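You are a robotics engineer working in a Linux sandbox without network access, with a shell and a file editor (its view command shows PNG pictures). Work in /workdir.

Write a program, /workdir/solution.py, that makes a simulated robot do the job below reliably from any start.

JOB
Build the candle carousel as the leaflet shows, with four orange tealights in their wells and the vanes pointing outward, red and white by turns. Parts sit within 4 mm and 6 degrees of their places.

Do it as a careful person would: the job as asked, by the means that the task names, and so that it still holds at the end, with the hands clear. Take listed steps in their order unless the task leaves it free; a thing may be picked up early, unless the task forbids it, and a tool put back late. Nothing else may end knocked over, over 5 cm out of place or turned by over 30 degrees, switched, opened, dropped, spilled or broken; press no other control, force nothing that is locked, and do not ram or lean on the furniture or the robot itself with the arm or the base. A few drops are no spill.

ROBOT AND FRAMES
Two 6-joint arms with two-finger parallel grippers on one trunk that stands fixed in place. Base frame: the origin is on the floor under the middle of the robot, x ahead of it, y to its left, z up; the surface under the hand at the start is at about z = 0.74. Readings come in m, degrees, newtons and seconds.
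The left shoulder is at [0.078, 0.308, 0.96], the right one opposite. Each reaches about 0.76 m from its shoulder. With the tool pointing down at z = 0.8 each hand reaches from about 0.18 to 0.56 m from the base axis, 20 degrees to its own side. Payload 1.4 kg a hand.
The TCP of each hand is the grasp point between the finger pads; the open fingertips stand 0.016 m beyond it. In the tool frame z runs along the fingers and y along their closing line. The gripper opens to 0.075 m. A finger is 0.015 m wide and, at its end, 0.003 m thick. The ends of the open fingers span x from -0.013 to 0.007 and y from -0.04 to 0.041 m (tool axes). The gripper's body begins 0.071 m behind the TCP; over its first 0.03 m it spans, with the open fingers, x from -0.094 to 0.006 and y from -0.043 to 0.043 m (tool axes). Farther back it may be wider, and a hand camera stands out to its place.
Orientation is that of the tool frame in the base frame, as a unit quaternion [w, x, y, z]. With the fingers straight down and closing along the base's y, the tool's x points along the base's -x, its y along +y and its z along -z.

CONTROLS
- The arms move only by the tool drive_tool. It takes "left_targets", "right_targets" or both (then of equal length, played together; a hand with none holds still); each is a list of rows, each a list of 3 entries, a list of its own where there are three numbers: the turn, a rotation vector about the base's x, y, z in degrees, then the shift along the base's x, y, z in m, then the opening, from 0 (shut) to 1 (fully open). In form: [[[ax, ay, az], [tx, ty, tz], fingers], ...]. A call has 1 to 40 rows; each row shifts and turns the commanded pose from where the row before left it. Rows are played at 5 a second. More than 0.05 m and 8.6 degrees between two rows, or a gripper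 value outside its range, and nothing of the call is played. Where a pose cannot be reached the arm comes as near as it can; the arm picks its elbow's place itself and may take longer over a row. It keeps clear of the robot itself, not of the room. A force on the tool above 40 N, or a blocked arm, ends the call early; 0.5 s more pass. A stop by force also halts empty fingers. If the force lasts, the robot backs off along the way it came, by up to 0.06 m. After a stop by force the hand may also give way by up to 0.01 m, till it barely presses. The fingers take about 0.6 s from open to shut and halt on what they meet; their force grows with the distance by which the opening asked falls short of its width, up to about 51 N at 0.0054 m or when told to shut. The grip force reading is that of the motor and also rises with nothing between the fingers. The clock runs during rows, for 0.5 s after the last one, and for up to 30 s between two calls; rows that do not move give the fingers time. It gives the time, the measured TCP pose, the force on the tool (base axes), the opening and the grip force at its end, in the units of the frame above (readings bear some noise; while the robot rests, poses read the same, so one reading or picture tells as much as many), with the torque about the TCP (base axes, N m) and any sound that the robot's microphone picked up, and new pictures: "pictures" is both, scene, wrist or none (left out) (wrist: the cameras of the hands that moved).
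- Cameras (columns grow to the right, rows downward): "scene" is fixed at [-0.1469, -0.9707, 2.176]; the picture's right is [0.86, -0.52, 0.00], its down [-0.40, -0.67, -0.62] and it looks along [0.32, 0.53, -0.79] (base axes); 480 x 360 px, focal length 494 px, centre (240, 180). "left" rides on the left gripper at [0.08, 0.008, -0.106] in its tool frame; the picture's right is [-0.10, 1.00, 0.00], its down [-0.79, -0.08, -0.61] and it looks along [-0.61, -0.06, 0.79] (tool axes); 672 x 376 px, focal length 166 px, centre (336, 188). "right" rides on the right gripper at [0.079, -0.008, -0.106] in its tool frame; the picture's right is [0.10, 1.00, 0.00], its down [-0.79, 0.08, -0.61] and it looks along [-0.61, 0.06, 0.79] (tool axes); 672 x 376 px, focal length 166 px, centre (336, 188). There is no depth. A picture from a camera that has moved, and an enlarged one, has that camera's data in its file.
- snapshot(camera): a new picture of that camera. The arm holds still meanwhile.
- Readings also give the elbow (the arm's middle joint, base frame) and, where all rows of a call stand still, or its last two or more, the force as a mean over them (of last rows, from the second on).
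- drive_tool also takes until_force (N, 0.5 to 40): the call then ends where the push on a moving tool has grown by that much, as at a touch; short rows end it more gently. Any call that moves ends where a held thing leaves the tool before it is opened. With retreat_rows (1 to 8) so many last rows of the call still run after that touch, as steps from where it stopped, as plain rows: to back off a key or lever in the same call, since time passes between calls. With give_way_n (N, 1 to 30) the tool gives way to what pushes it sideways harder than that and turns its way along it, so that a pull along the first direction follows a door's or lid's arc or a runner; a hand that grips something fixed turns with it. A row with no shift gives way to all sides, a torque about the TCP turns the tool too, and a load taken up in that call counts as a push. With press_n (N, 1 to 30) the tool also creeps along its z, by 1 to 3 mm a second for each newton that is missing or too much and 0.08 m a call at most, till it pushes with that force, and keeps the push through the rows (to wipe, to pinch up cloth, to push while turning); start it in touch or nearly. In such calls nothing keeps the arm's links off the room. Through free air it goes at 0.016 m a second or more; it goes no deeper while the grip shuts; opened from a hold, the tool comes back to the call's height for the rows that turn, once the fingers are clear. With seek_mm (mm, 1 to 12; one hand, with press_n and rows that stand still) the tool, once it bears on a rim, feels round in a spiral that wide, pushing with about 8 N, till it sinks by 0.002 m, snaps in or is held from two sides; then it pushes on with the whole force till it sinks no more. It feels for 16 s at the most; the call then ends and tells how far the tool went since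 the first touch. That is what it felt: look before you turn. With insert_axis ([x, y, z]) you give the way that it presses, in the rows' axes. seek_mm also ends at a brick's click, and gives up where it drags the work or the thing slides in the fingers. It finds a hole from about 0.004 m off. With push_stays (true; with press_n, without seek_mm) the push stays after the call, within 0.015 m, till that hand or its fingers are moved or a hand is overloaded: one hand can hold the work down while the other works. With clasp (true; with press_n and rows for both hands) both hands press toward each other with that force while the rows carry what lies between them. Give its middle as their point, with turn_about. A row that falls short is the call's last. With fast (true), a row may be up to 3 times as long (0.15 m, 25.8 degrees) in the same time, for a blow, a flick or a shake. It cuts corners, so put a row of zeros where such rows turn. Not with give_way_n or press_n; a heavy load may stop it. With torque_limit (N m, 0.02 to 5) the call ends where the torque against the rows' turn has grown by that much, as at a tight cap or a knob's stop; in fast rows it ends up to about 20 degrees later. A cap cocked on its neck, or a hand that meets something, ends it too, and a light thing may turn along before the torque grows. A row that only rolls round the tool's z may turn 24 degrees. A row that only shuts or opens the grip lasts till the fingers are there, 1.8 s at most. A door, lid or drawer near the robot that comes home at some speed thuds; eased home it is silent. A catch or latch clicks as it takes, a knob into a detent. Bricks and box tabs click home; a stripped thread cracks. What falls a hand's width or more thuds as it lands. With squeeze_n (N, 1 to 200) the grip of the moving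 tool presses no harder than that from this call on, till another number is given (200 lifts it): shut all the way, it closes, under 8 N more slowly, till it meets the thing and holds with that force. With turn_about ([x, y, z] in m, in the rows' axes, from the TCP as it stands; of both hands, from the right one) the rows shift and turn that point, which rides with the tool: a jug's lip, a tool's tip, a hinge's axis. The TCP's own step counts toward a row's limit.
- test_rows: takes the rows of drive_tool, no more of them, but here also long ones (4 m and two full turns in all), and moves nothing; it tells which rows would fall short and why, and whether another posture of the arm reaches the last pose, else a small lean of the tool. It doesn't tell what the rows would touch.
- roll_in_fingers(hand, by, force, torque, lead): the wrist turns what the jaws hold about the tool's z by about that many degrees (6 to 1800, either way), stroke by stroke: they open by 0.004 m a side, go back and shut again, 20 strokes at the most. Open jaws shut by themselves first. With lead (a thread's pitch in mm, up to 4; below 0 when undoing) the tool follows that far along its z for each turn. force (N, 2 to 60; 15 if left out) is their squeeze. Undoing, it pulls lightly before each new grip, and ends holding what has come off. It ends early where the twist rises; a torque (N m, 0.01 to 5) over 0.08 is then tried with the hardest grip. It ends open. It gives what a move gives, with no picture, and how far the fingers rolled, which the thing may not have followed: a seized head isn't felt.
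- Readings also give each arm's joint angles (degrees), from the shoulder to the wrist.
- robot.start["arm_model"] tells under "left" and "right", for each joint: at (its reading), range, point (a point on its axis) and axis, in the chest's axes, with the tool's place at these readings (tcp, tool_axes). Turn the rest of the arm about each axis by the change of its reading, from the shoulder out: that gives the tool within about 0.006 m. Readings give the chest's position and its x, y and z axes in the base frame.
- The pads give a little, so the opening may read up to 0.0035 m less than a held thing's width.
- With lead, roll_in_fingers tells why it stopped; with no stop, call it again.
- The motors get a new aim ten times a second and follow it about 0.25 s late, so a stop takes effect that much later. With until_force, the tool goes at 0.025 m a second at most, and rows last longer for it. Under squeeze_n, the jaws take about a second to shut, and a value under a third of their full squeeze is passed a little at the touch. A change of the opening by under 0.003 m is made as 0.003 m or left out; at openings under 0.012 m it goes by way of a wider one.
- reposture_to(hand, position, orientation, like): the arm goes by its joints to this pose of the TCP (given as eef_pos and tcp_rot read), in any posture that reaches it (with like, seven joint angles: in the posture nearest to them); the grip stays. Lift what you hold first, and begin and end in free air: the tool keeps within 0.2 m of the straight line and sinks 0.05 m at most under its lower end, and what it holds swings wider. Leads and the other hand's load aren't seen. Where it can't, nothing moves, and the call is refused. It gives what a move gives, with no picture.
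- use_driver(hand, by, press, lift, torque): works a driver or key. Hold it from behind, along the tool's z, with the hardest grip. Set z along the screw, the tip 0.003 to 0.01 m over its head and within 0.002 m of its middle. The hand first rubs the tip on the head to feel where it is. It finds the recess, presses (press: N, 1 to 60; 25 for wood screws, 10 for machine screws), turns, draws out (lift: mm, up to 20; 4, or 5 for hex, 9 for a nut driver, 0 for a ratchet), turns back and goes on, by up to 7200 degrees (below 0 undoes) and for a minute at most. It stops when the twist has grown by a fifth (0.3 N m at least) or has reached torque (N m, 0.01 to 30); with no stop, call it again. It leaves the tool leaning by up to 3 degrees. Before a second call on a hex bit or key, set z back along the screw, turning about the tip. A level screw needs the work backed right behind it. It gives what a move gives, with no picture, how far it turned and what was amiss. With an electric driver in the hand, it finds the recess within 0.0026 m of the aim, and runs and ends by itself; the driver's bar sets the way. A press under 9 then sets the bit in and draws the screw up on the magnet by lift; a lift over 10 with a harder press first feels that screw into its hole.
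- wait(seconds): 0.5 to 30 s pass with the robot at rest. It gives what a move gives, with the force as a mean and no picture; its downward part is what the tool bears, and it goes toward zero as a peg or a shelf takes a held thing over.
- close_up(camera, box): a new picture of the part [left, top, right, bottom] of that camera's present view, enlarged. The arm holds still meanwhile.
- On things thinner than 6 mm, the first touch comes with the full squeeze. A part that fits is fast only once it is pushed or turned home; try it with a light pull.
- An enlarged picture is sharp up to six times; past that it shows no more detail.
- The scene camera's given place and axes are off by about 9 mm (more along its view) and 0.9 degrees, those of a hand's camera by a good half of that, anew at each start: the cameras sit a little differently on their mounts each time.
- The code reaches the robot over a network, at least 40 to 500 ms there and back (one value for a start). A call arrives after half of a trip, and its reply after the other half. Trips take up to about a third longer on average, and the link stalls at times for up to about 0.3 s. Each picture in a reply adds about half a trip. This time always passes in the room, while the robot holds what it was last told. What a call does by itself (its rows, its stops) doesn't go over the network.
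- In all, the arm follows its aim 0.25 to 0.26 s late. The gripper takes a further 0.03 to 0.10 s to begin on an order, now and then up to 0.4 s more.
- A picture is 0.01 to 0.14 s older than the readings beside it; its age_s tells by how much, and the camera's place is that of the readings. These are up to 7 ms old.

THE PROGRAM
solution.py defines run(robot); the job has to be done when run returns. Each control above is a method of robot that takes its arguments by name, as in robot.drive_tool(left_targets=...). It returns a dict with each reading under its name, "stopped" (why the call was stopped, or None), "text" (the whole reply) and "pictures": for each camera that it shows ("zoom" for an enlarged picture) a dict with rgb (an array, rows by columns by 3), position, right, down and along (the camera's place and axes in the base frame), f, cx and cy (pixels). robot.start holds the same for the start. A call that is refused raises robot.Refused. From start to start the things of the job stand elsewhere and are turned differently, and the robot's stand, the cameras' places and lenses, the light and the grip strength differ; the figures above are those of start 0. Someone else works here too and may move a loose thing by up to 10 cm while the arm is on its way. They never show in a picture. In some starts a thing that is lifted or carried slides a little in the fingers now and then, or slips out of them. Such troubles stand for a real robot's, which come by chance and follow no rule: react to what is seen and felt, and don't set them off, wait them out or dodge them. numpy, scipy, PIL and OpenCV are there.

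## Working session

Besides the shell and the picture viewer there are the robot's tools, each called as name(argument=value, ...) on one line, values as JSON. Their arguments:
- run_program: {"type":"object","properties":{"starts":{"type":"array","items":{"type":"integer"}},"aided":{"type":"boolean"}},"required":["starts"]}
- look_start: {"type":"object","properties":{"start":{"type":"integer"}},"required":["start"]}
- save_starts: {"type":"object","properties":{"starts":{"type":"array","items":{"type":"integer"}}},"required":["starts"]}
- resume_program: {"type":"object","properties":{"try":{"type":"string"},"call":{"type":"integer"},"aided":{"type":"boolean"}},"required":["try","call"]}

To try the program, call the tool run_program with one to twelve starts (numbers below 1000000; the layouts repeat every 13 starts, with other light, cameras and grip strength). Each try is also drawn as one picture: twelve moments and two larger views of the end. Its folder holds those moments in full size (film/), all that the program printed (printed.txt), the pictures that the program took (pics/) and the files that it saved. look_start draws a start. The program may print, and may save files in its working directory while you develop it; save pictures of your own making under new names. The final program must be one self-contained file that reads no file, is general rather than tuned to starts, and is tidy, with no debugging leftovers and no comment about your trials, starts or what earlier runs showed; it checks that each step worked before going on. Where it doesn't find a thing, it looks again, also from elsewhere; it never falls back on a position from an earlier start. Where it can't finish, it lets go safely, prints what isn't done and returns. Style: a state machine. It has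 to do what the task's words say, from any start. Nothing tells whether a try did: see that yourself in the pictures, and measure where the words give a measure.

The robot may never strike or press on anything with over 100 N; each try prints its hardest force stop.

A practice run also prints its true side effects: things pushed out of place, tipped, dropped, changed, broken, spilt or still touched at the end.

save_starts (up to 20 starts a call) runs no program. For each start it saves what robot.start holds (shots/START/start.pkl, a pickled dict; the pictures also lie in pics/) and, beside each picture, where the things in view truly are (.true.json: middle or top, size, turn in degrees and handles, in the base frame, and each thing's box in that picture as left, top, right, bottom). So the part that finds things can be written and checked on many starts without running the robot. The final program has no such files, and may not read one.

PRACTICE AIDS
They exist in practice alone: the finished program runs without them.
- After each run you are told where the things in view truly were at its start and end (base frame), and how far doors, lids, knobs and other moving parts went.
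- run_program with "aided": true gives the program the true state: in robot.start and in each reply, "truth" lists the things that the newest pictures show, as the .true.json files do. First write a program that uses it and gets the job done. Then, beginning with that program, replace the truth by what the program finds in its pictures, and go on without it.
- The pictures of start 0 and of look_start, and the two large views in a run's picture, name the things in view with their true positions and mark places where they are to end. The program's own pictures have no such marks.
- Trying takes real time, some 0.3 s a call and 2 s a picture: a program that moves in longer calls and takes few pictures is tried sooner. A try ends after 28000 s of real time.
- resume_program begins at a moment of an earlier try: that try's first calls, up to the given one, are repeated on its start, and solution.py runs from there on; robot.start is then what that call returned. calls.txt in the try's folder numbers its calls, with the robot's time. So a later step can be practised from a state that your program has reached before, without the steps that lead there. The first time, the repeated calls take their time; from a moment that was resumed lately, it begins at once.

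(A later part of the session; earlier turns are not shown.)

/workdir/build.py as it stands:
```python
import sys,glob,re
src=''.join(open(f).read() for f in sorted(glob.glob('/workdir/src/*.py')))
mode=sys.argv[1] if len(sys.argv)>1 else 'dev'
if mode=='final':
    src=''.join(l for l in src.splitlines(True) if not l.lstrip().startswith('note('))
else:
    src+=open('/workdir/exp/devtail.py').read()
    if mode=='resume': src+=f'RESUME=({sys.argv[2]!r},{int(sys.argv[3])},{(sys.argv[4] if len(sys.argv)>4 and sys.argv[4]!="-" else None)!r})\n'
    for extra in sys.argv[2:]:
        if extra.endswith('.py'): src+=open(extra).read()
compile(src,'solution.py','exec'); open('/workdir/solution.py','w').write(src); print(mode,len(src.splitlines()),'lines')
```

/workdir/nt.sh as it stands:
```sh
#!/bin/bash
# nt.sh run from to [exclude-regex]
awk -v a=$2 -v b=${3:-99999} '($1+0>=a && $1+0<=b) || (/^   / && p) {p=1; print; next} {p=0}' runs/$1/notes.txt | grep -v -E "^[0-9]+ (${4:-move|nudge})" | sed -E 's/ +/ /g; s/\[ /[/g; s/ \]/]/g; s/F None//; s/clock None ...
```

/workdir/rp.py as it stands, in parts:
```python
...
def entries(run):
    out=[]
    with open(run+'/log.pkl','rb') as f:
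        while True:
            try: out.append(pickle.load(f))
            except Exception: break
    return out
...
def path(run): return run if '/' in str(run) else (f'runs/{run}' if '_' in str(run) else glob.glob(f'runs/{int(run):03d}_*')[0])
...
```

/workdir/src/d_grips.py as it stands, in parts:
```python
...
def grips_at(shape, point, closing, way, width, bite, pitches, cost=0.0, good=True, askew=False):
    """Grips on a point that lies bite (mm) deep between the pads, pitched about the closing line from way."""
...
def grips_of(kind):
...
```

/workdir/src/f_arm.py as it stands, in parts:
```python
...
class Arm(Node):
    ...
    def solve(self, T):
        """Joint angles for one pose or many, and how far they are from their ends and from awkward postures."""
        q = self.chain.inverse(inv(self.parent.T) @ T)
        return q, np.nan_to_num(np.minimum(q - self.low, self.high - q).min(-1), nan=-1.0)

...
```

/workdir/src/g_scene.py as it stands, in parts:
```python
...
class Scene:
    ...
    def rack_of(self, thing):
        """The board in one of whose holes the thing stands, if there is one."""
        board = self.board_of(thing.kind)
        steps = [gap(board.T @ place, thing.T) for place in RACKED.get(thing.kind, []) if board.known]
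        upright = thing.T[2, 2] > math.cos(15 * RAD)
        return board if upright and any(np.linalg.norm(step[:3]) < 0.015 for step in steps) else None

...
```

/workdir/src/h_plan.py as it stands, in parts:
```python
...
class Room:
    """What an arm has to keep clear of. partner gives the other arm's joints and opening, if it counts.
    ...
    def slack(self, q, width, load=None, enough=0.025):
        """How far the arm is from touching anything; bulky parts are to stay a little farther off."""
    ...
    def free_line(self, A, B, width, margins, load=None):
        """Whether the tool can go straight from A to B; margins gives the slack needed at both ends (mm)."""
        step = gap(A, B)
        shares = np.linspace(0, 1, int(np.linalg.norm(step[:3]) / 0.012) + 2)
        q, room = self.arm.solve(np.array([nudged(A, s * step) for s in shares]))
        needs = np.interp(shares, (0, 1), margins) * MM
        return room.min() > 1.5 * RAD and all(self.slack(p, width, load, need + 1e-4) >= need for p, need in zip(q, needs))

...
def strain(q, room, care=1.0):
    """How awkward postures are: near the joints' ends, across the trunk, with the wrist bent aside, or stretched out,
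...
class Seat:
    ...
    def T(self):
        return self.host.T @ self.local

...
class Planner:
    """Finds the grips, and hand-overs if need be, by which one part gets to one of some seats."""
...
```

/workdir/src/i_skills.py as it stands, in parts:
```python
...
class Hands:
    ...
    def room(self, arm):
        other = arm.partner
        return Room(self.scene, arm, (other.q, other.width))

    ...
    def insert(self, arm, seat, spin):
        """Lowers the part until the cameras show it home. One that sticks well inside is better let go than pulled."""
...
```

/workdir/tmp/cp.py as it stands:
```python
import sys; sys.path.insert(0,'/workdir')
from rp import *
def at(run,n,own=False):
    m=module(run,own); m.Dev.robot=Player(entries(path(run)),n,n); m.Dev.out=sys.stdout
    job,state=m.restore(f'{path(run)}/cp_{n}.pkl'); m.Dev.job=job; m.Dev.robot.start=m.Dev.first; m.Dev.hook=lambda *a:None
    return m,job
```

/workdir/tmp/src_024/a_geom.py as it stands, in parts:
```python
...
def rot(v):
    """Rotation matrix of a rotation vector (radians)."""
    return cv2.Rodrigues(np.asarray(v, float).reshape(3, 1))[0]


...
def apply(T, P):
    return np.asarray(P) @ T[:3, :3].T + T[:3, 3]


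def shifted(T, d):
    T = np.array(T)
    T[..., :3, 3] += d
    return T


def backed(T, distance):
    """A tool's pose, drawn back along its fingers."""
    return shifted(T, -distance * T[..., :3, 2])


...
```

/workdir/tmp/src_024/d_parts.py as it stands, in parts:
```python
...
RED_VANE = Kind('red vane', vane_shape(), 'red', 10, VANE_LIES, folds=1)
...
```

```bash
cd /workdir && ./py build.py dev && cat > tmp/d15.py <<'EOF'
import sys,time; sys.path.insert(0,'/workdir/tmp')
from cp import *
np.set_printoptions(precision=1,suppress=True,linewidth=200)
run,n=sys.argv[1],int(sys.argv[2])
m,job=at(run,n); sc=job.scene; m.note=lambda *a:None
t=job.part
print(t.kind.name,t.T[:3,3]*1e3,t.T[:3,:3].round(2), 'rack',sc.rack_of(t))
for o in sc.things: print(o.kind.name,o.known,bool(o.seat),o.middle*1e3)
pl=m.Planner(sc,t)
for a,ch in pl.starts.items():
    fin=[i for i in np.argsort(ch.costs.min(1)) if ch.costs[i].min()<np.inf]
    print(a.side,len(fin),'reachable')
    for i in fin[:40]:
        g=ch.grips[i]; T=ch.tools[i,0]; room=pl.rooms[a]
        q,_=a.solve(T)
        print(f"{ch.costs[i,0]:.1f} tw{int(g.twists)} w{g.width*1e3:.1f} p{m.apply(g.G,(0,0,0.012))*1e3} z{T[:3,2].round(2)*10} slack {room.slack(q,g.wide)*1e3:.1f} free",room.free_line(T,m.backed(T,m.STANDOFF),g.wide,(0.3,5)),room.free_line(T,m.shifted(T,m.STANDOFF*m.EZ),g.width,(0.3,3)))
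EOF
./py tmp/d15.py 027_start16 801; W=200 ./nt.sh 027_start16 650 668 "before|move|nudge"
```

```text
dev 2740 lines
red vane [581.73 -35.74 764.61] [[ 0.02  1.   -0.01]
 [-1.    0.02 -0.04]
 [-0.04  0.01  1.  ]] rack <sol.Thing object at 0x7fba3c2d1090>
base True False [533.45  86.99 753.02]
leaflet True False [833.27   5.37 869.01]
vane board True False [ 499.16 -135.4   751.88]
spindle board True False [496.11 400.11 755.7 ]
hub True True [537.26  85.73 893.1 ]
tree True True [533.77  87.17 803.29]
tealight True True [481.37  38.68 767.35]
tealight True True [484.45 139.29 767.36]
tealight True True [584.24 135.16 767.73]
tealight True True [581.48  35.35 767.55]
finial True False [593.68 403.31 785.8 ]
spindle True True [533.65  87.55 820.93]
red vane True True [542.21  22.71 909.17]
white vane True True [533.75 147.1  909.41]
red vane True False [582.64 -75.79 765.48]
white vane True True [486.34  51.54 912.16]
red vane True True [590.06 120.87 906.59]
white vane True True [593.19  57.89 906.79]
left 52 reachable
1.5 tw0 w12.5 p[14.39 -0.35  6.25] z[ 9.7 -2.4 -0. ] slack -32.5 free False False
1.6 tw0 w12.5 p[14.32 -0.18  6.25] z[ 8.8 -4.8 -0.1] slack -33.9 free False False
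1.8 tw1 w14.1 p[14.9   1.79  5.77] z[ 7.6 -6.2 -2.2] slack -20.4 free False False
2.0 tw1 w14.8 p[14.9   1.61  5.32] z[ 6.8 -6.1 -4. ] slack -35.5 free False False
2.0 tw1 w14.1 p[14.21  1.98  5.72] z[ 9.2 -3.1 -2.5] slack -19.5 free False False
2.0 tw1 w13.2 p[14.9   0.93  4.64] z[ 4.  -6.1 -6.8] slack -41.1 free False False
2.1 tw1 w14.8 p[14.21  1.78  5.22] z[ 8.3 -3.1 -4.7] slack -10.4 free False False
2.1 tw0 w12.5 p[14.5  -0.5   6.25] z[10.   0.2  0.1] slack -27.7 free False False
2.2 tw1 w14.5 p[14.21  1.45  4.8 ] z[ 6.8 -3.  -6.7] slack -10.3 free False False
2.2 tw1 w14.5 p[14.9   1.31  4.94] z[ 5.6 -6.1 -5.6] slack -34.5 free False False
2.3 tw1 w11.0 p[15.48  0.37  4.87] z[ 1.5 -8.4 -5.1] slack -46.1 free False False
2.4 tw1 w13.2 p[15.48  0.72  5.01] z[ 2.7 -8.4 -4.6] slack -46.6 free False False
2.6 tw0 w12.5 p[15.61 -0.35  6.25] z[9.6 2.8 0.2] slack -34.9 free False False
2.6 tw1 w14.5 p[15.48  1.01  5.24] z[ 3.8 -8.4 -3.8] slack -44.6 free False False
2.6 tw0 w8.0 p[10.87  0.    6.52] z[ 0.2 -9.6 -2.9] slack -52.0 free False False
2.6 tw1 w13.2 p[14.21  1.03  4.47] z[ 4.8 -3.  -8.2] slack -8.9 free False False
2.6 tw1 w14.1 p[13.5   1.93  5.73] z[ 9.7  0.3 -2.5] slack -11.6 free False False
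2.7 tw1 w14.1 p[13.3  -0.06  6.27] z[ 7.6 -6.2 -2.2] slack -21.9 free False False
2.7 tw0 w8.0 p[15.87  0.    6.52] z[ 0.2 -9.6 -2.9] slack -51.5 free False False
2.8 tw1 w14.8 p[13.3  -0.05  6.28] z[ 6.8 -6.1 -4. ] slack -37.4 free False False
2.8 tw1 w14.1 p[13.36 -0.29  6.33] z[ 9.2 -3.1 -2.5] slack -18.6 free False False
2.8 tw1 w13.2 p[13.3  -0.03  6.3 ] z[ 4.  -6.1 -6.8] slack -41.8 free False False
2.8 tw0 w8.0 p[2.87 0.   6.52] z[ 0.2 -9.6 -2.9] slack -46.3 free False False
2.9 tw1 w14.8 p[13.36 -0.26  6.4 ] z[ 8.3 -3.1 -4.7] slack -9.9 free False False
3.0 tw0 w8.0 p[11.9   0.    8.78] z[ 0.2 -9.6 -2.9] slack -53.7 free False False
3.0 tw1 w14.5 p[13.36 -0.21  6.46] z[ 6.8 -3.  -6.7] slack -10.3 free False False
3.0 tw1 w11.0 p[14.9   0.48  4.46] z[ 2.2 -6.1 -7.6] slack -40.4 free False False
3.0 tw1 w14.5 p[13.3  -0.04  6.29] z[ 5.6 -6.1 -5.6] slack -36.7 free False False
3.1 tw1 w11.0 p[13.32  0.05  6.07] z[ 1.5 -8.4 -5.1] slack -46.0 free False False
3.2 tw1 w13.2 p[13.32  0.09  6.09] z[ 2.7 -8.4 -4.6] slack -44.9 free False False
3.2 tw0 w8.0 p[2.75 0.   6.57] z[ 0.2 -8.5 -5.3] slack -41.7 free False False
3.3 tw1 w14.5 p[15.15  1.21  5.04] z[ 6.8 -3.  -6.7] slack -34.7 free False False
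3.4 tw1 w14.8 p[14.3  -0.55  6.57] z[ 8.3 -3.1 -4.7] slack -34.5 free False False
3.4 tw0 w8.0 p[10.75  0.    6.57] z[ 0.2 -8.5 -5.3] slack -42.1 free False False
3.4 tw1 w13.2 p[13.36 -0.15  6.51] z[ 4.8 -3.  -8.2] slack -8.9 free False False
3.4 tw1 w14.5 p[13.32  0.13  6.12] z[ 3.8 -8.4 -3.8] slack -46.9 free False False
3.5 tw1 w14.1 p[13.5  -0.48  6.38] z[ 9.7  0.3 -2.5] slack -11.6 free False False
3.5 tw1 w14.8 p[13.5  -0.43  6.5 ] z[ 8.7  0.4 -4.9] slack -2.7 free False False
3.5 tw1 w14.1 p[14.5  -0.48  6.38] z[ 9.7  0.3 -2.5] slack -19.5 free False False
3.6 tw1 w14.8 p[14.5   1.73  5.25] z[ 8.7  0.4 -4.9] slack -8.5 free False False
right 47 reachable
1.9 tw1 w13.2 p[13.79  1.03  4.47] z[ 4.7  3.8 -8. ] slack -5.0 free False False
2.0 tw1 w14.8 p[13.79  1.78  5.22] z[ 8.1  3.8 -4.5] slack -5.0 free False False
2.0 tw1 w14.1 p[13.79  1.98  5.72] z[ 9.   3.7 -2.2] slack -17.4 free False False
2.0 tw1 w13.2 p[14.5   1.    4.52] z[ 5.1  0.4 -8.6] slack -23.0 free False False
2.1 tw1 w11.0 p[13.1   0.48  4.46] z[ 1.9  6.7 -7.1] slack -0.3 free False False
2.2 tw1 w11.0 p[13.79  0.53  4.27] z[ 2.4  3.8 -8.9] slack -4.7 free False False
2.2 tw1 w14.8 p[13.1   1.61  5.32] z[ 6.5  6.7 -3.5] slack -3.8 free False False
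2.2 tw1 w14.5 p[13.79  1.45  4.8 ] z[ 6.6  3.8 -6.5] slack -3.6 free False False
2.2 tw1 w14.8 p[14.5   1.73  5.25] z[ 8.7  0.4 -4.9] slack -36.1 free False False
2.2 tw1 w13.2 p[13.1   0.93  4.64] z[ 3.7  6.8 -6.4] slack -1.7 free False False
2.3 tw1 w14.1 p[13.5   1.93  5.73] z[ 9.7  0.3 -2.5] slack -11.7 free False False
2.3 tw1 w14.5 p[14.5   1.41  4.84] z[ 7.1  0.4 -7. ] slack -33.8 free False False
2.4 tw1 w14.5 p[13.1   1.31  4.94] z[ 5.3  6.7 -5.1] slack -3.2 free False False
2.5 tw1 w14.1 p[13.1   1.79  5.77] z[ 7.3  6.7 -1.7] slack -13.4 free False False
2.7 tw1 w13.2 p[14.64 -0.15  6.51] z[ 4.7  3.8 -8. ] slack -6.8 free False False
2.8 tw1 w14.8 p[14.64 -0.26  6.4 ] z[ 8.1  3.8 -4.5] slack -4.1 free False False
2.8 tw0 w8.0 p[3.25 0.   6.57] z[-0.2  8.8 -4.7] slack -15.3 free False False
2.8 tw1 w14.1 p[14.64 -0.29  6.33] z[ 9.   3.7 -2.2] slack -17.4 free False False
2.8 tw1 w13.2 p[14.5  -0.25  6.68] z[ 5.1  0.4 -8.6] slack -23.7 free False False
2.9 tw1 w11.0 p[14.7  -0.02  6.31] z[ 1.9  6.7 -7.1] slack 1.4 free True False
2.9 tw0 w8.6 p[12.71  0.    8.  ] z[ 0.4  7.3 -6.8] slack 2.9 free False True
2.9 tw1 w11.0 p[14.64 -0.08  6.54] z[ 2.4  3.8 -8.9] slack -5.6 free False False
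3.0 tw1 w14.8 p[14.7  -0.05  6.28] z[ 6.5  6.7 -3.5] slack -2.9 free False False
3.0 tw1 w14.1 p[14.5  -0.48  6.38] z[ 9.7  0.3 -2.5] slack -19.6 free False False
3.0 tw1 w14.5 p[14.64 -0.21  6.46] z[ 6.6  3.8 -6.5] slack -2.5 free False False
3.0 tw1 w14.8 p[14.5  -0.43  6.5 ] z[ 8.7  0.4 -4.9] slack -37.8 free False False
3.0 tw1 w13.2 p[14.7  -0.03  6.3 ] z[ 3.7  6.8 -6.4] slack -0.1 free False False
3.1 tw1 w13.2 p[13.5   1.    4.52] z[ 5.1  0.4 -8.6] slack -2.5 free False False
3.1 tw1 w14.5 p[14.5  -0.35  6.6 ] z[ 7.1  0.4 -7. ] slack -34.7 free False False
3.1 tw1 w14.1 p[13.5  -0.48  6.38] z[ 9.7  0.3 -2.5] slack -11.7 free False False
3.2 tw1 w14.5 p[15.15  1.21  5.04] z[ 6.8 -3.  -6.7] slack -48.4 free False False
3.2 tw1 w14.5 p[14.7  -0.04  6.29] z[ 5.3  6.7 -5.1] slack -1.6 free False False
3.3 tw1 w14.1 p[14.7  -0.06  6.27] z[ 7.3  6.7 -1.7] slack -13.3 free False False
3.4 tw1 w14.1 p[14.21  1.98  5.72] z[ 9.2 -3.1 -2.5] slack -19.6 free False False
3.4 tw0 w12.5 p[14.32 -0.18  6.25] z[ 8.8 -4.8 -0.1] slack -33.9 free False False
3.6 tw1 w14.8 p[13.5  -0.43  6.5 ] z[ 8.7  0.4 -4.9] slack -2.5 free False False
3.6 tw1 w14.8 p[14.3  -0.55  6.57] z[ 8.3 -3.1 -4.7] slack -29.6 free False False
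3.9 tw1 w13.2 p[13.5  -0.25  6.68] z[ 5.1  0.4 -8.6] slack -4.0 free False False
4.0 tw1 w14.5 p[14.3  -0.45  6.7 ] z[ 6.8 -3.  -6.7] slack -48.0 free False False
4.0 tw1 w11.0 p[13.5  -0.13  6.73] z[ 2.7  0.4 -9.6] slack -4.5 free False False
651 measure left hub ok sup 1.00 shown 0.70 sur 3.3 r 0.18 [2.3 -0.04 -1.05 0.62 -0.62 -0.31]
651 measure left red vane ok sup 0.92 shown 0.42 sur 4.9 r 0.17 [-0.55 1.11 0.63 0.26 0.01 -0.09]
652 measure right hub ok sup 0.98 shown 0.84 sur 7.6 r 0.19 [1.62 1.68 -0.8 0.57 0.18 0.13]
652 measure right red vane ok sup 0.96 shown 0.74 sur 1.5 r 0.13 [-0.22 -0.19 0.09 -0.15 -0.12 0.12]
652 pushed right tip [-1.38 0.1 -12.95] tilt [-1.51 1.29 0.09] sd [0.23 0.2 0.16 0.24 0.24 0.38] q [36.65 42.7 65.61 30.67 81.67 -5.77]  true[503. 39. 914.] d[-8.09 4.22 -0.86] yaw -134.0 tilt 4
654 state CHECK red vane clock 1139.8 real 1528 cpu 72
655 measure left hub NO sup 0.53 shown 0.89 sur -1.0 r 0.19 [0.69 -0.43 -0.78 0.01 0.17 0.09]
655 track hub 1.05 0.97 [0.63 -2.24 -1.12 0.39 0.43 -0.22]
655 measure left red vane ok sup 0.88 shown 0.70 sur 6.5 r 0.17 [-3.02 1.75 2.65 4.15 -2.42 -0.2]
656 measure right hub ok sup 0.98 shown 0.93 sur 5.0 r 0.22 [0.89 3.21 -1.2 0.26 0.06 0.25]
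656 measure right red vane ok sup 1.00 shown 1.11 sur 6.4 r 0.16 [-0. -2.6 -0.04 -0.45 -0.68 -0.12]
656 seated red vane [1.28 2.73] [-1.04 -0.94 1.01 2.18 -1.61 -0.31] true[502. 37. 911.] d[-8.01 4.11 -1.05] yaw -134.0 tilt 4
656 state CHOOSE red vane  real 1530 cpu 73
656 state LOCATE red vane  real 1531 cpu 73
659 inspect red vane 0 0.91
659 measure right red vane ok sup 0.97 shown 1.10 sur 0.0 r 0.19 [-0.09 -0. 0.09 0.07 0.05 0.07]
661 measure right red vane ok sup 0.96 shown 1.06 sur 2.6 r 0.20 [0.31 -0.37 -0.42 -0.23 0.8 0.33]
661 inspect red vane 0.91 0.91
661 settle -2.3
661 things 
 red vane [580.5 -75.95 765.4] z[0. -0.04 1.] yaw -89 true[588. -80. 765.] d[-7.5 4.05 0.4] yaw -89.0 tilt 2
662 state PLAN red vane  real 1552 cpu 76
662 state DISLODGE red vane  real 1552 cpu 76
662 setback no way is found to take or push the red vane
662 state RECOVER red vane  real 1552 cpu 76
666 rotor 0 3.27 4
666 measure right hub ok sup 0.96 shown 1.19 sur 1.0 r 0.26 [1.25 0.51 -2.22 -0.2 -0.14 0.63]
666 state CHOOSE red vane  real 1561 cpu 77
666 state LOCATE white vane  real 1561 cpu 77
668 inspect white vane 0 0.92
668 measure right white vane ok sup 1.00 shown 1.11 sur 0.0 r 0.19 [-0. 0.02 -0.01 0.02 0.04 0.01]
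```

```bash
cd /workdir && cat > tmp/d16.py <<'EOF'
import sys,time; sys.path.insert(0,'/workdir/tmp')
from cp import *
np.set_printoptions(precision=1,suppress=True,linewidth=200)
run,n=sys.argv[1],int(sys.argv[2])
m,job=at(run,n); sc=job.scene; m.note=lambda *a:None
t=job.part
from math import *
shape, blade = m.RED_VANE.shape, m.rot(m.BLADE_PITCH * m.EX)
gs=[]
for x,bite in ((72,5),(72,7),(70,4)):
    gs+=m.grips_at(shape, blade@(x,0,0)+m.BLADE_AXIS*m.EZ, blade[:,1], -blade[:,2], 44, bite, range(-60,61,15), 0.8, False)
print(len(gs))
for a in sc.arms:
    room=m.Room(sc,a,skip=t)
    for g in gs:
        T=t.T@g.G; q,r=a.solve(T)
        if r>0:
            print(a.side,f"{m.strain(q,r,1.5):.1f} z{T[:3,2].round(2)*10} q{q/m.RAD} slack {room.slack(q,g.wide)*1e3:.1f} free",room.free_line(T,m.backed(T,m.STANDOFF),g.wide,(0.3,5)),room.free_line(T,m.shifted(T,m.STANDOFF*m.EZ),g.width,(0.3,3)))
a=sc.arms[1]; room=m.Room(sc,a,skip=t)
for g in m.grips_of(t.kind):
    if not g.twists and g.width<0.01 and g.width>0.005:
        T=t.T@g.G; q,r=a.solve(T)
        if r>-5*m.RAD and room.slack(q,g.wide)>-0.001:
            qb,rb=a.solve(m.backed(T,m.STANDOFF))
            print(f"w{g.width*1e3:.1f} p{m.apply(g.G,(0,0,0.012))*1e3} z{T[:3,2].round(2)*10} q{q/m.RAD} room {r/m.RAD:.1f} {rb/m.RAD:.1f} slack {room.slack(q,g.wide)*1e3:.1f} {room.slack(qb,g.wide)*1e3:.1f}")
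EOF
./py tmp/d16.py 027_start16 801
```

```text
54
left 1.7 z[ 4.5 -4.6 -7.6] q[ 40.11  74.89  41.79  23.87  85.93 -55.76] slack -3.1 free False True
left 0.4 z[ 3.7 -6.8 -6.3] q[ 35.97  68.05  61.12   3.54  70.57 -57.12] slack -21.1 free False False
left 0.6 z[ 2.7 -8.4 -4.6] q[ 31.78  68.54  68.58 -12.37  54.77 -55.78] slack -41.3 free False False
left inf z[ 3.7 -6.8 -6.3] q[ 28.6   72.99  63.41  -1.62  65.24 117.39] slack -38.8 free False False
left inf z[ 4.5 -4.6 -7.6] q[ 32.44  69.41  61.43  10.38  81.09 118.26] slack -45.2 free False False
left 1.9 z[ 4.5 -4.6 -7.6] q[ 40.12  75.63  40.63  24.28  85.94 -55.74] slack -4.3 free False False
left 0.4 z[ 3.7 -6.8 -6.3] q[ 36.04  68.58  60.34   3.77  70.62 -57.07] slack -23.0 free False False
left 0.6 z[ 2.7 -8.4 -4.6] q[ 31.91  68.98  67.91 -12.18  54.87 -55.7 ] slack -42.2 free False False
left inf z[ 3.7 -6.8 -6.3] q[ 28.69  73.49  62.66  -1.4   65.3  117.46] slack -39.4 free False False
left inf z[ 4.5 -4.6 -7.6] q[ 32.47  69.95  60.71  10.56  81.11 118.29] slack -46.8 free False False
left 1.5 z[ 4.5 -4.6 -7.6] q[ 39.95  73.95  43.5   23.1   85.83 -55.88] slack -2.3 free False False
left 0.4 z[ 3.7 -6.8 -6.3] q[ 35.77  67.47  62.15   3.15  70.42 -57.26] slack -19.3 free False False
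left 0.6 z[ 2.7 -8.4 -4.6] q[ 31.54  68.08  69.41 -12.64  54.57 -55.95] slack -41.0 free False False
left inf z[ 3.7 -6.8 -6.3] q[ 28.37  72.5   64.28  -1.92  65.08 117.21] slack -37.0 free False False
left inf z[ 4.5 -4.6 -7.6] q[ 32.25  68.86  62.38  10.01  80.97 118.11] slack -44.4 free False False
right 1.9 z[ 2.3  8.9 -4. ] q[ 1.87 73.36 72.44  1.28 28.48 93.25] slack -52.3 free False False
right 1.2 z[ 3.4  7.4 -5.8] q[ 4.02 63.25 84.17 -0.99 44.62 94.86] slack -24.5 free False False
right 0.8 z[ 4.3  5.4 -7.3] q[ 7.67 55.39 91.42 -0.65 61.56 97.47] slack -7.2 free False False
right 0.7 z[ 4.8  3.  -8.2] q[ 12.57  50.31  94.09   2.85  79.07 100.99] slack -3.4 free False False
right 0.9 z[ 5.1  0.4 -8.6] q[ 18.18  48.72  91.82   9.98  96.58 105.71] slack -2.9 free False False
right 1.6 z[ 5.  -2.2 -8.4] q[ 23.78  51.36  83.9   21.64 113.29 112.26] slack -2.0 free False False
right 0.6 z[ 5.  -2.2 -8.4] q[ 31.97  65.    60.44  35.   116.27 -59.34] slack -35.6 free False False
right 0.2 z[ 5.1  0.4 -8.6] q[ 27.96  54.7   78.85  18.33 101.3  -65.62] slack -8.0 free False False
right 0.2 z[ 4.8  3.  -8.2] q[ 22.89  49.35  89.75   6.92  84.76 -70.31] slack -2.5 free False True
right 0.4 z[ 4.3  5.4 -7.3] q[ 17.24  48.09  95.33  -1.    67.16 -73.92] slack -13.6 free False False
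right 0.8 z[ 3.4  7.4 -5.8] q[ 11.7   50.56  96.18  -6.1   49.19 -76.69] slack -30.2 free False False
right 1.5 z[ 2.3  8.9 -4. ] q[  6.98  56.24  92.63  -8.91  31.52 -78.54] slack -25.6 free False False
right 1.9 z[ 2.3  8.9 -4. ] q[ 2.07 73.57 72.26  0.94 28.59 93.6 ] slack -50.5 free False False
right 1.2 z[ 3.4  7.4 -5.8] q[ 4.19 63.56 83.87 -1.14 44.71 95.06] slack -25.6 free False False
right 0.8 z[ 4.3  5.4 -7.3] q[ 7.79 55.77 91.06 -0.72 61.63 97.58] slack -7.3 free False False
right 0.7 z[ 4.8  3.  -8.2] q[ 12.62  50.72  93.73   2.78  79.1  101.03] slack -3.9 free False False
right 0.9 z[ 5.1  0.4 -8.6] q[ 18.15  49.13  91.51   9.88  96.57 105.68] slack -2.8 free False False
right 1.6 z[ 5.  -2.2 -8.4] q[ 23.69  51.7   83.69  21.48 113.25 112.16] slack -3.7 free False False
right 0.6 z[ 5.  -2.2 -8.4] q[ 31.88  65.34  60.16  34.88 116.24 -59.44] slack -37.5 free False False
right 0.2 z[ 5.1  0.4 -8.6] q[ 27.92  55.1   78.51  18.26 101.28 -65.66] slack -10.0 free False False
right 0.2 z[ 4.8  3.  -8.2] q[ 22.92  49.77  89.38   6.87  84.77 -70.29] slack -4.1 free False False
right 0.4 z[ 4.3  5.4 -7.3] q[ 17.34  48.48  94.98  -1.07  67.22 -73.83] slack -14.1 free False False
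right 0.8 z[ 3.4  7.4 -5.8] q[ 11.86  50.89  95.89  -6.24  49.3  -76.52] slack -28.7 free False False
right 1.5 z[ 2.3  8.9 -4. ] q[  7.19  56.47  92.45  -9.22  31.65 -78.23] slack -26.4 free False False
right 1.9 z[ 2.3  8.9 -4. ] q[ 2.   73.22 72.67  1.   28.55 93.47] slack -51.2 free False False
right 1.2 z[ 3.4  7.4 -5.8] q[ 4.18 63.09 84.36 -1.15 44.71 95.04] slack -23.8 free False False
right 0.8 z[ 4.3  5.4 -7.3] q[ 7.86 55.22 91.56 -0.7  61.67 97.64] slack -6.4 free False False
right 0.7 z[ 4.8  3.  -8.2] q[ 12.79  50.15  94.15   2.91  79.19 101.18] slack -1.7 free False True
right 0.9 z[ 5.1  0.4 -8.6] q[ 18.44  48.62  91.76  10.17  96.71 105.93] slack -3.9 free False False
right 1.7 z[ 5.  -2.2 -8.4] q[ 24.06  51.35  83.67  22.   113.39 112.53] slack -1.1 free False False
right 0.6 z[ 5.  -2.2 -8.4] q[ 32.21  65.13  59.93  35.48 116.35 -59.09] slack -34.8 free False False
right 0.2 z[ 5.1  0.4 -8.6] q[ 28.19  54.69  78.62  18.61 101.41 -65.41] slack -7.1 free False False
right 0.2 z[ 4.8  3.  -8.2] q[ 23.11  49.26  89.67   7.07  84.88 -70.13] slack -1.6 free False True
right 0.4 z[ 4.3  5.4 -7.3] q[ 17.43  47.97  95.35  -0.96  67.28 -73.75] slack -12.7 free False False
right 0.8 z[ 3.4  7.4 -5.8] q[ 11.87  50.44  96.26  -6.16  49.3  -76.52] slack -28.9 free False False
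right 1.5 z[ 2.3  8.9 -4. ] q[  7.12  56.14  92.75  -9.1   31.61 -78.33] slack -25.1 free False False
w8.0 p[11.35  0.    6.65] z[-0.1  7.3 -6.8] q[ 16.37  74.85  36.79  52.66  44.97 -68.43] room 9.9 10.6 slack 2.4 4.1
w8.0 p[3.35 0.   6.65] z[-0.1  7.3 -6.8] q[ 17.18  75.51  35.45  52.56  45.19 -67.33] room 8.6 9.7 slack 0.0 9.8
w8.0 p[14.06  0.    9.35] z[-0.1  7.3 -6.8] q[ 16.09  74.44  37.    53.13  44.89 -68.82] room 10.1 10.5 slack 5.0 1.3
w8.6 p[12.71  0.    8.  ] z[ 0.4  7.3 -6.8] q[ 16.53  68.18  50.35  41.93  46.06 -68.46] room 23.5 25.2 slack 2.9 2.7
w9.1 p[12.71  0.    8.  ] z[ 0.9  7.3 -6.7] q[ 16.85  63.71  60.    32.85  47.22 -68.39] room 33.1 33.2 slack 2.2 1.8
w8.6 p[16.68 -0.01  8.18] z[ 0.6  5.3 -8.4] q[ 20.56  73.31  34.9   56.35  61.2  -67.79] room 8.0 10.8 slack -0.2 4.8
w9.1 p[16.68 -0.03  8.18] z[ 1.2  5.3 -8.4] q[ 21.    66.17  49.77  44.77  62.65 -67.6 ] room 22.9 26.1 slack 0.7 4.6
```

```bash
cd /workdir && cat exp/devtail.py | head -120; grep -h "setback" runs/02[67]_*/notes.txt | cut -d' ' -f2- | sort | uniq -c | sort -rn
```

```text
# ================================================================ development harness
import pickle as _pk, time as _tm, os as _os, traceback as _tb, json as _js
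np.set_printoptions(precision=2, suppress=True, linewidth=220)
class Dev:
    robot = None; out = None; before = None; hook = None; t0 = _tm.time(); job = None
class Logged:
    def __init__(s, r, n=0):
        s.r = r; s.Refused = r.Refused; s.n = n; s.truth = {}
        s.f = open('log.pkl', 'wb'); s.start = s.dump('start', {}, r.start)
    def dump(s, name, k, rep):
        rep = dict(rep); pics = rep.get('pictures', {})
        rep['pictures'] = {c: {**p, 'rgb': cv2.imencode('.jpg', p['rgb'][..., ::-1], [1, 97, cv2.IMWRITE_JPEG_SAMPLING_FACTOR, cv2.IMWRITE_JPEG_SAMPLING_FACTOR_444])[1]} for c, p in pics.items()}
        _pk.dump((s.n, name, k, rep, ''), s.f); s.f.flush()
        rep = dict(rep); rep['pictures'] = {c: {**p, 'rgb': cv2.imdecode(p['rgb'], 1)[..., ::-1].copy()} for c, p in rep['pictures'].items()}
        s.last = rep
        if rep.get('truth'): s.truth = rep['truth']
        return rep
    def __getattr__(s, name):
        def call(**k):
            s.n += 1
            return s.dump(name, k, getattr(s.r, name)(**k))
        return call
_U = np.repeat([MM, RAD], 3)
def _name(n):
    return n.kind.name if isinstance(n, Thing) else n.side if isinstance(n, Arm) else str(n)
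def _truth(t):
    tr = Dev.robot.truth
    tr = tr.get('things', []) if isinstance(tr, dict) else tr
    key = t.kind.name.split()[-1] if t.kind in (TEALIGHT, TREE, HUB, BASE) else t.kind.name
    c = [x for x in tr if x['name'].endswith(key)]
    if not c: return ''
    x = min(c, key=lambda x: np.linalg.norm(np.array(x['centre']) - t.middle))
    return f" true{(np.array(x['centre']) * 1e3)} d{(t.middle - x['centre']) * 1e3} yaw {x.get('yaw')} tilt {x.get('tilt')}"
def _ids():
    g = globals(); ids = {}
    for k, v in g.items():
        if isinstance(v, Kind):
            ids[id(v)] = ('kind', k); ids.setdefault(id(v.shape), ('shape', k))
    return ids
class _Dump(_pk.Pickler):
    def persistent_id(s, o):
        if o is Dev.robot: return ('robot', 0)
        if isinstance(o, View): return ('none', 0)
        if isinstance(o, type) and globals().get(o.__name__) is o and o.__module__ == Job.__module__: return ('kind', o.__name__)
        return s.ids.get(id(o))
class _Load(_pk.Unpickler):
    def persistent_load(s, p):
        return Dev.robot if p[0] == 'robot' else None if p[0] == 'none' else globals()[p[1]] if p[0] == 'kind' else globals()[p[1]].shape
def checkpoint(job, state):
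    with open(f'cp_{Dev.robot.n}.pkl', 'wb') as f:
        d = _Dump(f); d.ids = _ids(); d.dump((job, state.__name__, RANDOM.bit_generator.state, Dev.first))
def restore(path):
    job, state, rs, first = _Load(open(path, 'rb')).load()
    RANDOM.bit_generator.state = rs; Dev.first = first
    return job, state
def note(tag, *a):
    if Dev.hook: Dev.hook(tag, *a)
    if tag == 'before nudge': Dev.motors = a[0].motors; return
    if tag == 'before': Dev.before = a[0].T; return
    if tag == 'measure':
        side, node, good, fit = a
        a = (side, _name(node), 'ok' if good else 'NO', f'sup {fit.support:.2f} shown {fit.shown:.2f} sur {getattr(fit, "surprise", -1):.1f} r {fit.range:.2f}', gap(Dev.before, fit.T) / _U)
    elif tag == 'state':
        if not Dev.hook: checkpoint(*a)
        a = (a[1].__name__.upper(), _name(a[0].part), f'clock {Dev.robot.last.get("clock")} real {_tm.time() - Dev.t0:.0f} cpu {_tm.process_time():.0f}')
    elif tag == 'things':
        ts = a[1:] or [t for t in a[0].things if t.known]
        a = ['\n   ' + f'{t.kind.name} {t.middle * 1e3} z{t.T[:3, 2]} yaw {math.atan2(t.T[1, 0], t.T[0, 0]) / RAD:.0f}' + _truth(t) for t in ts]
    elif tag == 'grasp':
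        arm, part, grip = a
        a = (arm.side, part.kind.name, 'err(tool)', np.kron(np.eye(2), arm.T[:3, :3].T) @ gap(arm.T, part.T @ grip.G) / _U, 'q', arm.q / RAD, 'G', grip.G[:3, 3] / MM, grip.G[:3, 2])
    elif tag in ('enter', 'pushed'):
        arm, part, seat = a
        H = carry(apply(part.T, seat.tip) - part.T[:3, 3]) @ part.against(seat.host)
        a = (arm.side, 'tip', (apply(part.T, seat.tip) - seat.mouth) / MM, 'tilt', swing(seat.T[:3, 2], part.T[:3, 2]) / RAD, 'sd', np.sqrt(np.diag(H @ arm.belief.P @ H.T)) / _U, 'q', arm.q / RAD, 'F', Dev.robot.last.get(arm.side + '_wrist_force'), _truth(part))
    elif tag == 'seated':
        part, seat, e = a
        a = (part.kind.name, np.array(e), gap(seat.T, part.kind.nearest(part.T, seat.T)) / _U, _truth(part))
    elif tag == 'setback':
        print('SETBACK', Dev.robot.n, a[0])
    print(Dev.robot.n, tag, *a, file=Dev.out, flush=True)
RESUME = None
def run(robot):
    Dev.out = open('notes.txt', 'w')
    Dev.robot = Logged(robot, RESUME[1] if RESUME else 0)
    try:
        if RESUME:
            job, state = restore(f'/workdir/runs/{RESUME[0]}/cp_{RESUME[1]}.pkl')
            Dev.robot.start = Dev.first
            state = RESUME[2] or state
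        else:
            Dev.first = {**Dev.robot.start, 'pictures': {k: {**p, 'rgb': p['rgb'][..., :0]} for k, p in Dev.robot.start['pictures'].items()}}
            job, state = Job(Dev.robot), 'get_bearings'
        job.run(getattr(job, state))
    except Exception:
        print(_tb.format_exc()[-900:])
_restore = restore
def restore(path):
    job, state = _restore(path)
    for old, new in zip(sum(job.steps, []), sum(seats_of(job.scene), [])):
        part = old.part; old.__dict__.update(new.__dict__); old.part = part
    if not isinstance(job.shunned, dict):
        job.hub = job.scene.of_kind(HUB)[0]; job.uncalibrated = []; job.shunned = {t: [] for t in job.scene.things}; job.last_seen = {}
        job.in_a_row = job.with_this_grip = job.turns = job.reviews = 0; job.trouble = None
    return job, state
_restore2 = restore
def restore(path):
    job, state = _restore2(path)
    a, b = job.scene.arms
    if not hasattr(a, 'partner'):
        a.partner, b.partner = b, a
        for arm in (a, b): arm.aims_at(arm.aim, 6)
    return job, state
     17 setback the right arm finds no place to look from
     16 setback no way is found to take or push the red vane
     15 setback no way is found to turn the hub
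      9 setback the tealight cannot be lined up with its place
      6 setback the fingers missed the tree
      5 setback the hub is not made out
      4 setback the right arm fell short
      4 setback the place for the white vane is not where it was
      3 setback the white vane cannot be lined up with its place
      2 setback the white vane is not where it was
      2 setback the tealight is not where it was
      2 setback the tealight does not go in
      2 setback the spindle is not where it was
      2 setback the red vane sticks in its rack
      2 setback the red vane cannot be lined up with its place
      1 setback the white vane sticks in its rack
      1 setback the white vane is not found
      1 setback the white vane had to be laid down
      1 setback the tree is not where it was
      1 setback the tree cannot be lined up with its place
      1 setback the tealight had to be laid down
      1 setback the right arm was stopped: stopped in row 19 (right hand): the held thing left the tool; the commanded pose is now the measured one
      1 setback the red vane is not where it was
      1 setback the hub is not where it was
      1 setback no grip is found for the red vane
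```

```bash
cd /workdir && for r in runs/02[67]_*; do echo "== $r: $(grep -c . $r/notes.txt) $(tail -1 $r/printed.txt | cut -c1-80)"; grep -h "setback" $r/notes.txt | cut -c1-70 | awk '{n=$1; $1="";$2=""; if($0==p){c++}else{if(p!="")print f,p,(c>1?"x"c:""); p=$0;c=1;f=n}} END{if(p!="")print f,p,(c>1?"x"c:"")}' | head -14; done
```

```text
== runs/026_start1: 1879 The carousel is built.
355   the tree cannot be lined up with its place 
879   the white vane cannot be lined up with its place 
== runs/026_start11: 1418 Not in place: red vane, white vane, red vane, white vane, finial (no way is foun
245   the spindle is not where it was 
552   the red vane cannot be lined up with its place 
610   no way is found to turn the hub x15
== runs/026_start12: 1839 Not in place: white vane, finial (the hub is not made out).
193   the tealight cannot be lined up with its place 
798   the place for the white vane is not where it was x4
832   the white vane had to be laid down 
836   the hub is not made out 
843   the white vane is not where it was 
847   the hub is not made out x2
894   the white vane is not found 
898   the hub is not made out 
== runs/026_start3: 2154 Not in place: tealight (the right arm finds no place to look from).
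152   the tealight is not where it was 
805   the right arm was stopped: stopped in row 19 (right hand): 
818   the red vane is not where it was 
822   the hub is not made out 
916   the hub is not where it was 
1082   the right arm finds no place to look from x15
== runs/026_start5: 2045 The carousel is built.
120   the tealight cannot be lined up with its place x2
216   the tealight does not go in 
279   the tealight cannot be lined up with its place 
287   the tealight had to be laid down 
399   the tealight cannot be lined up with its place 
== runs/026_start6: 1937 The carousel is built.
183   the tealight cannot be lined up with its place x3
641   the white vane cannot be lined up with its place 
== runs/026_start9: 1718 The carousel is built.
172   the tealight does not go in 
== runs/027_start13: 1748 The carousel is built.
286   the spindle is not where it was 
801   no grip is found for the red vane 
== runs/027_start15: 2057 The carousel is built.
205   the tealight cannot be lined up with its place 
794   the white vane cannot be lined up with its place 
== runs/027_start16: 1608 Not in place: red vane, finial (no way is found to take or push the red vane).
662   no way is found to take or push the red vane x16
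== runs/027_start17: 1894 The carousel is built.
177   the tealight is not where it was 
459   the red vane sticks in its rack 
778   the white vane sticks in its rack 
780   the right arm finds no place to look from 
933   the white vane is not where it was 
== runs/027_start21: 1771 The carousel is built.
330   the tree is not where it was 
== runs/027_start23: 2196 The carousel is built.
238   the right arm finds no place to look from 
342   the fingers missed the tree 
356   the right arm fell short x2
391   the fingers missed the tree x2
425   the right arm fell short 
445   the fingers missed the tree x2
479   the right arm fell short 
1001   the red vane sticks in its rack 
1141   the red vane cannot be lined up with its place 
== runs/027_start24: 1707 The carousel is built.
== runs/027_start25: 1509 The carousel is built.
298   the fingers missed the tree 
```

```bash
cd /workdir && cat rp.py | head -40; cat > tmp/env.py <<'EOF'
import sys,glob; sys.path.insert(0,'/workdir')
from rp import *
rows=[]
for r in sorted(glob.glob('runs/02[4-7]_*')):
    for e in entries(r):
        rep=e[3]
        for s,sg in (('left',1),('right',-1)):
            if s+'_elbow' in rep:
                el=rep[s+'_elbow']; q=rep[s+'_joint angles']
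                if el[1]*sg<0.16: rows.append((r[5:],e[0],s,el[0],el[1]*sg,el[2],q[0],q[1],q[3],'meet' in rep['text']))
rows.sort(key=lambda r:np.hypot(r[3]-0.0,max(r[4]-0.05,0)))
last=None
n=0
for r in rows:
    k=(r[0],r[1]//8)
    if k!=last: print(r); n+=1
    last=k
    if n>30: break
print([ (r[0],r[1],r[3:6]) for r in rows if r[-1]])
EOF
./py tmp/env.py
```

```text
"""Offline replay: rp.replay(run, upto, hook) runs the try's own solution.py on its log."""
from dev import *
import io,os
class Done(BaseException): pass
def entries(run):
    out=[]
    with open(run+'/log.pkl','rb') as f:
        while True:
            try: out.append(pickle.load(f))
            except Exception: break
    return out
def dec(rep):
    rep=dict(rep); rep['pictures']={c:{**p,'rgb':cv2.imdecode(p['rgb'],1)[...,::-1].copy()} for c,p in rep['pictures'].items()}; return rep
class Refused(Exception): pass
class Player:
    Refused=Refused
    def __init__(s,L,n,upto): s.L={e[0]:e for e in L}; s.n=n; s.upto=upto; s.truth={}; s.last={}; s.start=dec(L[0][3])
    def __getattr__(s,name):
        if name.startswith('_'): raise AttributeError(name)
        def call(**k):
            s.n+=1
            if s.n>s.upto or s.n>max(s.L): raise Done()
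            if s.n not in s.L: raise Refused('replayed')
            e=s.L[s.n]
            if e[1]!=name: print('DESYNC',s.n,e[1],name); raise Done()
            rep=dec(e[3]); s.last=rep
            if rep.get('truth'): s.truth=rep['truth']
            return rep
        return call
def path(run): return run if '/' in str(run) else (f'runs/{run}' if '_' in str(run) else glob.glob(f'runs/{int(run):03d}_*')[0])
def module(run,own=True):
    import types
    m=types.ModuleType('sol'); sys.modules['sol']=m
    exec(compile(open(path(run)+'/solution.py' if own else 'solution.py').read(),'solution.py','exec'),m.__dict__); return m
def checkpoints(run): return sorted(int(os.path.basename(f)[3:-4]) for f in glob.glob(path(run)+'/cp_*.pkl'))
def replay(run,first,upto,hook=None,own=True,quiet=True,m=None):
    m=m or module(run,own); n=max(c for c in checkpoints(run) if c<first or c==min(checkpoints(run)))
    m.Dev.robot=Player(entries(path(run)),n,upto); m.Dev.out=io.StringIO() if quiet else sys.stdout
    job,state=m.restore(f'{path(run)}/cp_{n}.pkl'); m.Dev.job=job; m.Dev.robot.start=m.Dev.first
    m.Dev.hook=lambda tag,*a: hook and hook(m,m.Dev.robot.n,tag,*a)Traceback (most recent call last):
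  File "/workdir/tmp/env.py", line 5, in <module>
    for e in entries(r):
             ~~~~~~~^^^
  File "/workdir/rp.py", line 7, in entries
    with open(run+'/log.pkl','rb') as f:
         ~~~~^^^^^^^^^^^^^^^^^^^^^
FileNotFoundError: [Errno 2] No such file or directory: 'runs/025_start0/log.pkl'
```

```bash
cd /workdir && sed -i "s#glob.glob('runs/02\[4-7\]_\*')#[p[:-8] for p in glob.glob('runs/02[4-7]_*/log.pkl')]#" tmp/env.py && ./py tmp/env.py; df -h /workdir | tail -1
```

```text
('027_start23', 479, 'right', 0.1649, 0.0689, 1.083, 65.6, 62.2, 54.0, True)
('027_start23', 480, 'right', 0.1649, 0.0689, 1.083, 65.6, 62.2, 54.0, False)
('027_start23', 477, 'right', 0.1671, 0.0709, 1.084, 64.9, 61.9, 53.9, False)
('027_start23', 482, 'right', 0.1671, 0.0771, 1.0938, 64.4, 59.5, 54.1, False)
('027_start23', 371, 'right', 0.1681, 0.0731, 1.087, 64.5, 61.1, 56.4, False)
('027_start23', 425, 'right', 0.169, 0.0659, 1.0739, 65.1, 64.5, 52.7, True)
('027_start23', 358, 'right', 0.169, 0.0691, 1.0811, 64.8, 62.8, 54.7, False)
('027_start23', 423, 'right', 0.1711, 0.07, 1.0791, 64.2, 63.2, 52.2, False)
('027_start23', 475, 'right', 0.1711, 0.078, 1.0929, 63.5, 59.9, 53.9, False)
('027_start23', 359, 'right', 0.1719, 0.0749, 1.087, 63.5, 61.2, 54.8, False)
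('027_start23', 369, 'right', 0.1718, 0.0789, 1.0941, 63.2, 59.5, 56.0, False)
('027_start23', 376, 'right', 0.1719, 0.079, 1.094, 63.2, 59.5, 57.2, False)
('027_start23', 428, 'right', 0.173, 0.0721, 1.081, 63.6, 62.8, 52.9, False)
('027_start23', 352, 'right', 0.1739, 0.075, 1.086, 63.1, 61.4, 51.1, False)
('027_start13', 66, 'right', 0.173, 0.084, 1.099, 62.3, 58.1, 65.4, False)
('027_start13', 60, 'right', 0.171, 0.095, 1.1161, 61.6, 53.7, 77.0, False)
('027_start23', 421, 'right', 0.1752, 0.0751, 1.0851, 62.9, 61.8, 50.4, False)
('024_start4', 610, 'left', 0.1762, 0.0739, 1.0829, 62.8, 62.2, 52.9, False)
('027_start13', 62, 'right', 0.175, 0.0829, 1.096, 62.1, 58.9, 70.5, False)
('027_start13', 64, 'right', 0.1769, 0.0749, 1.0841, 62.5, 62.0, 66.6, False)
('027_start23', 420, 'right', 0.1761, 0.082, 1.0939, 61.9, 59.4, 54.3, False)
('024_start4', 612, 'left', 0.1798, 0.0648, 1.061, 62.9, 67.5, 46.6, False)
('024_start10', 827, 'right', 0.1649, 0.1269, 1.1509, 58.7, 43.8, 50.1, False)
('024_start4', 614, 'left', 0.1821, 0.0619, 1.0509, 62.8, 69.7, 44.7, False)
('024_start4', 619, 'left', 0.1829, 0.0671, 1.063, 62.2, 67.1, 41.8, False)
('026_start1', 308, 'right', 0.1709, 0.132, 1.1519, 56.6, 43.3, 77.3, False)
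('026_start1', 301, 'right', 0.1661, 0.1428, 1.163, 55.9, 39.9, 84.1, False)
('026_start1', 306, 'right', 0.1757, 0.124, 1.1431, 56.7, 46.2, 80.5, False)
('024_start10', 785, 'right', 0.1691, 0.1392, 1.1582, 55.8, 41.4, 55.0, False)
('024_start10', 794, 'right', 0.1691, 0.1392, 1.1582, 55.8, 41.3, 55.0, False)
('024_start10', 818, 'right', 0.1751, 0.1278, 1.1459, 56.1, 45.1, 54.9, False)
[('027_start23', 479, (0.1649, 0.0689, 1.083)), ('027_start23', 373, (0.1681, 0.0731, 1.087)), ('027_start23', 425, (0.169, 0.0659, 1.0739)), ('027_start23', 356, (0.169, 0.07, 1.081))]
/dev/vda        252G  6.4G   75G   8% /
```

```bash
cd /workdir && W=230 ./nt.sh 027_start17 444 460 "before|nudge|move"; W=230 ./nt.sh 027_start17 762 778 "before|nudge|move"; grep -h "grasp.*vane" runs/027_*/notes.txt | grep -c .
```

```text
447 measure left red vane ok sup 0.80 shown 0.81 sur 1.8 r 0.21 [-0.01 0.57 -1.39 -0.07 -0.51 -0.09]
449 measure left red vane ok sup 0.92 shown 0.76 sur 1.5 r 0.18 [-0.2 -0.74 -0.06 -0.28 0.03 0.01]
451 grasp left red vane err(tool) [0.83 0.36 0.46 -0.14 -0. 0.11] q [43.48 71.79 43.92 32.11 60.1 -36.77] G [2.16 0. 15.13] [0.71 0. -0.71]
452 width 7.0 8.0
454 measure left vane board NO sup 0.50 shown 4.00 sur -1.0 r 0.14 [-0.68 -0.81 1.47 0.11 0.09 -0.06]
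456 measure right vane board NO sup 0.34 shown 4.64 sur -1.0 r 0.37 [-0.55 2.22 1.38 0.4 0.16 -0.12]
459 setback the red vane sticks in its rack
459 state RECOVER red vane clock 931.7 real 1215 cpu 53
762 rotor 0 2.03 4
762 measure left hub ok sup 0.93 shown 1.24 sur 2.5 r 0.22 [0.63 3.16 -2.25 0.16 0.96 -1.69]
762 state PICK white vane  real 2141 cpu 105
766 measure right white vane ok sup 0.98 shown 0.88 sur 0.3 r 0.19 [0.4 -0.78 -0.17 0.06 -0. -0.02]
768 measure right white vane ok sup 0.98 shown 0.81 sur 0.6 r 0.17 [-0.08 -0.1 0.12 0.06 0.21 0.06]
770 grasp right white vane err(tool) [0.41 0.8 -0.48 -0.22 0.13 -0.04] q [9.89 59.81 61.28 59.44 87.35 99.8] G [10.5 0. 19.] [0. 0. -1.]
771 width 7.0 8.0
773 measure right vane board NO sup 0.16 shown 4.42 sur -1.0 r 0.18 [-0.95 0.36 0.48 0.03 0.23 -0.01]
775 measure left vane board NO sup 0.48 shown 6.58 sur -1.0 r 0.30 [3.79 -1.81 2.26 -0.29 -0.67 -0.29]
778 setback the white vane sticks in its rack
778 state RECOVER white vane clock 1655.8 real 2190 cpu 106
93
```

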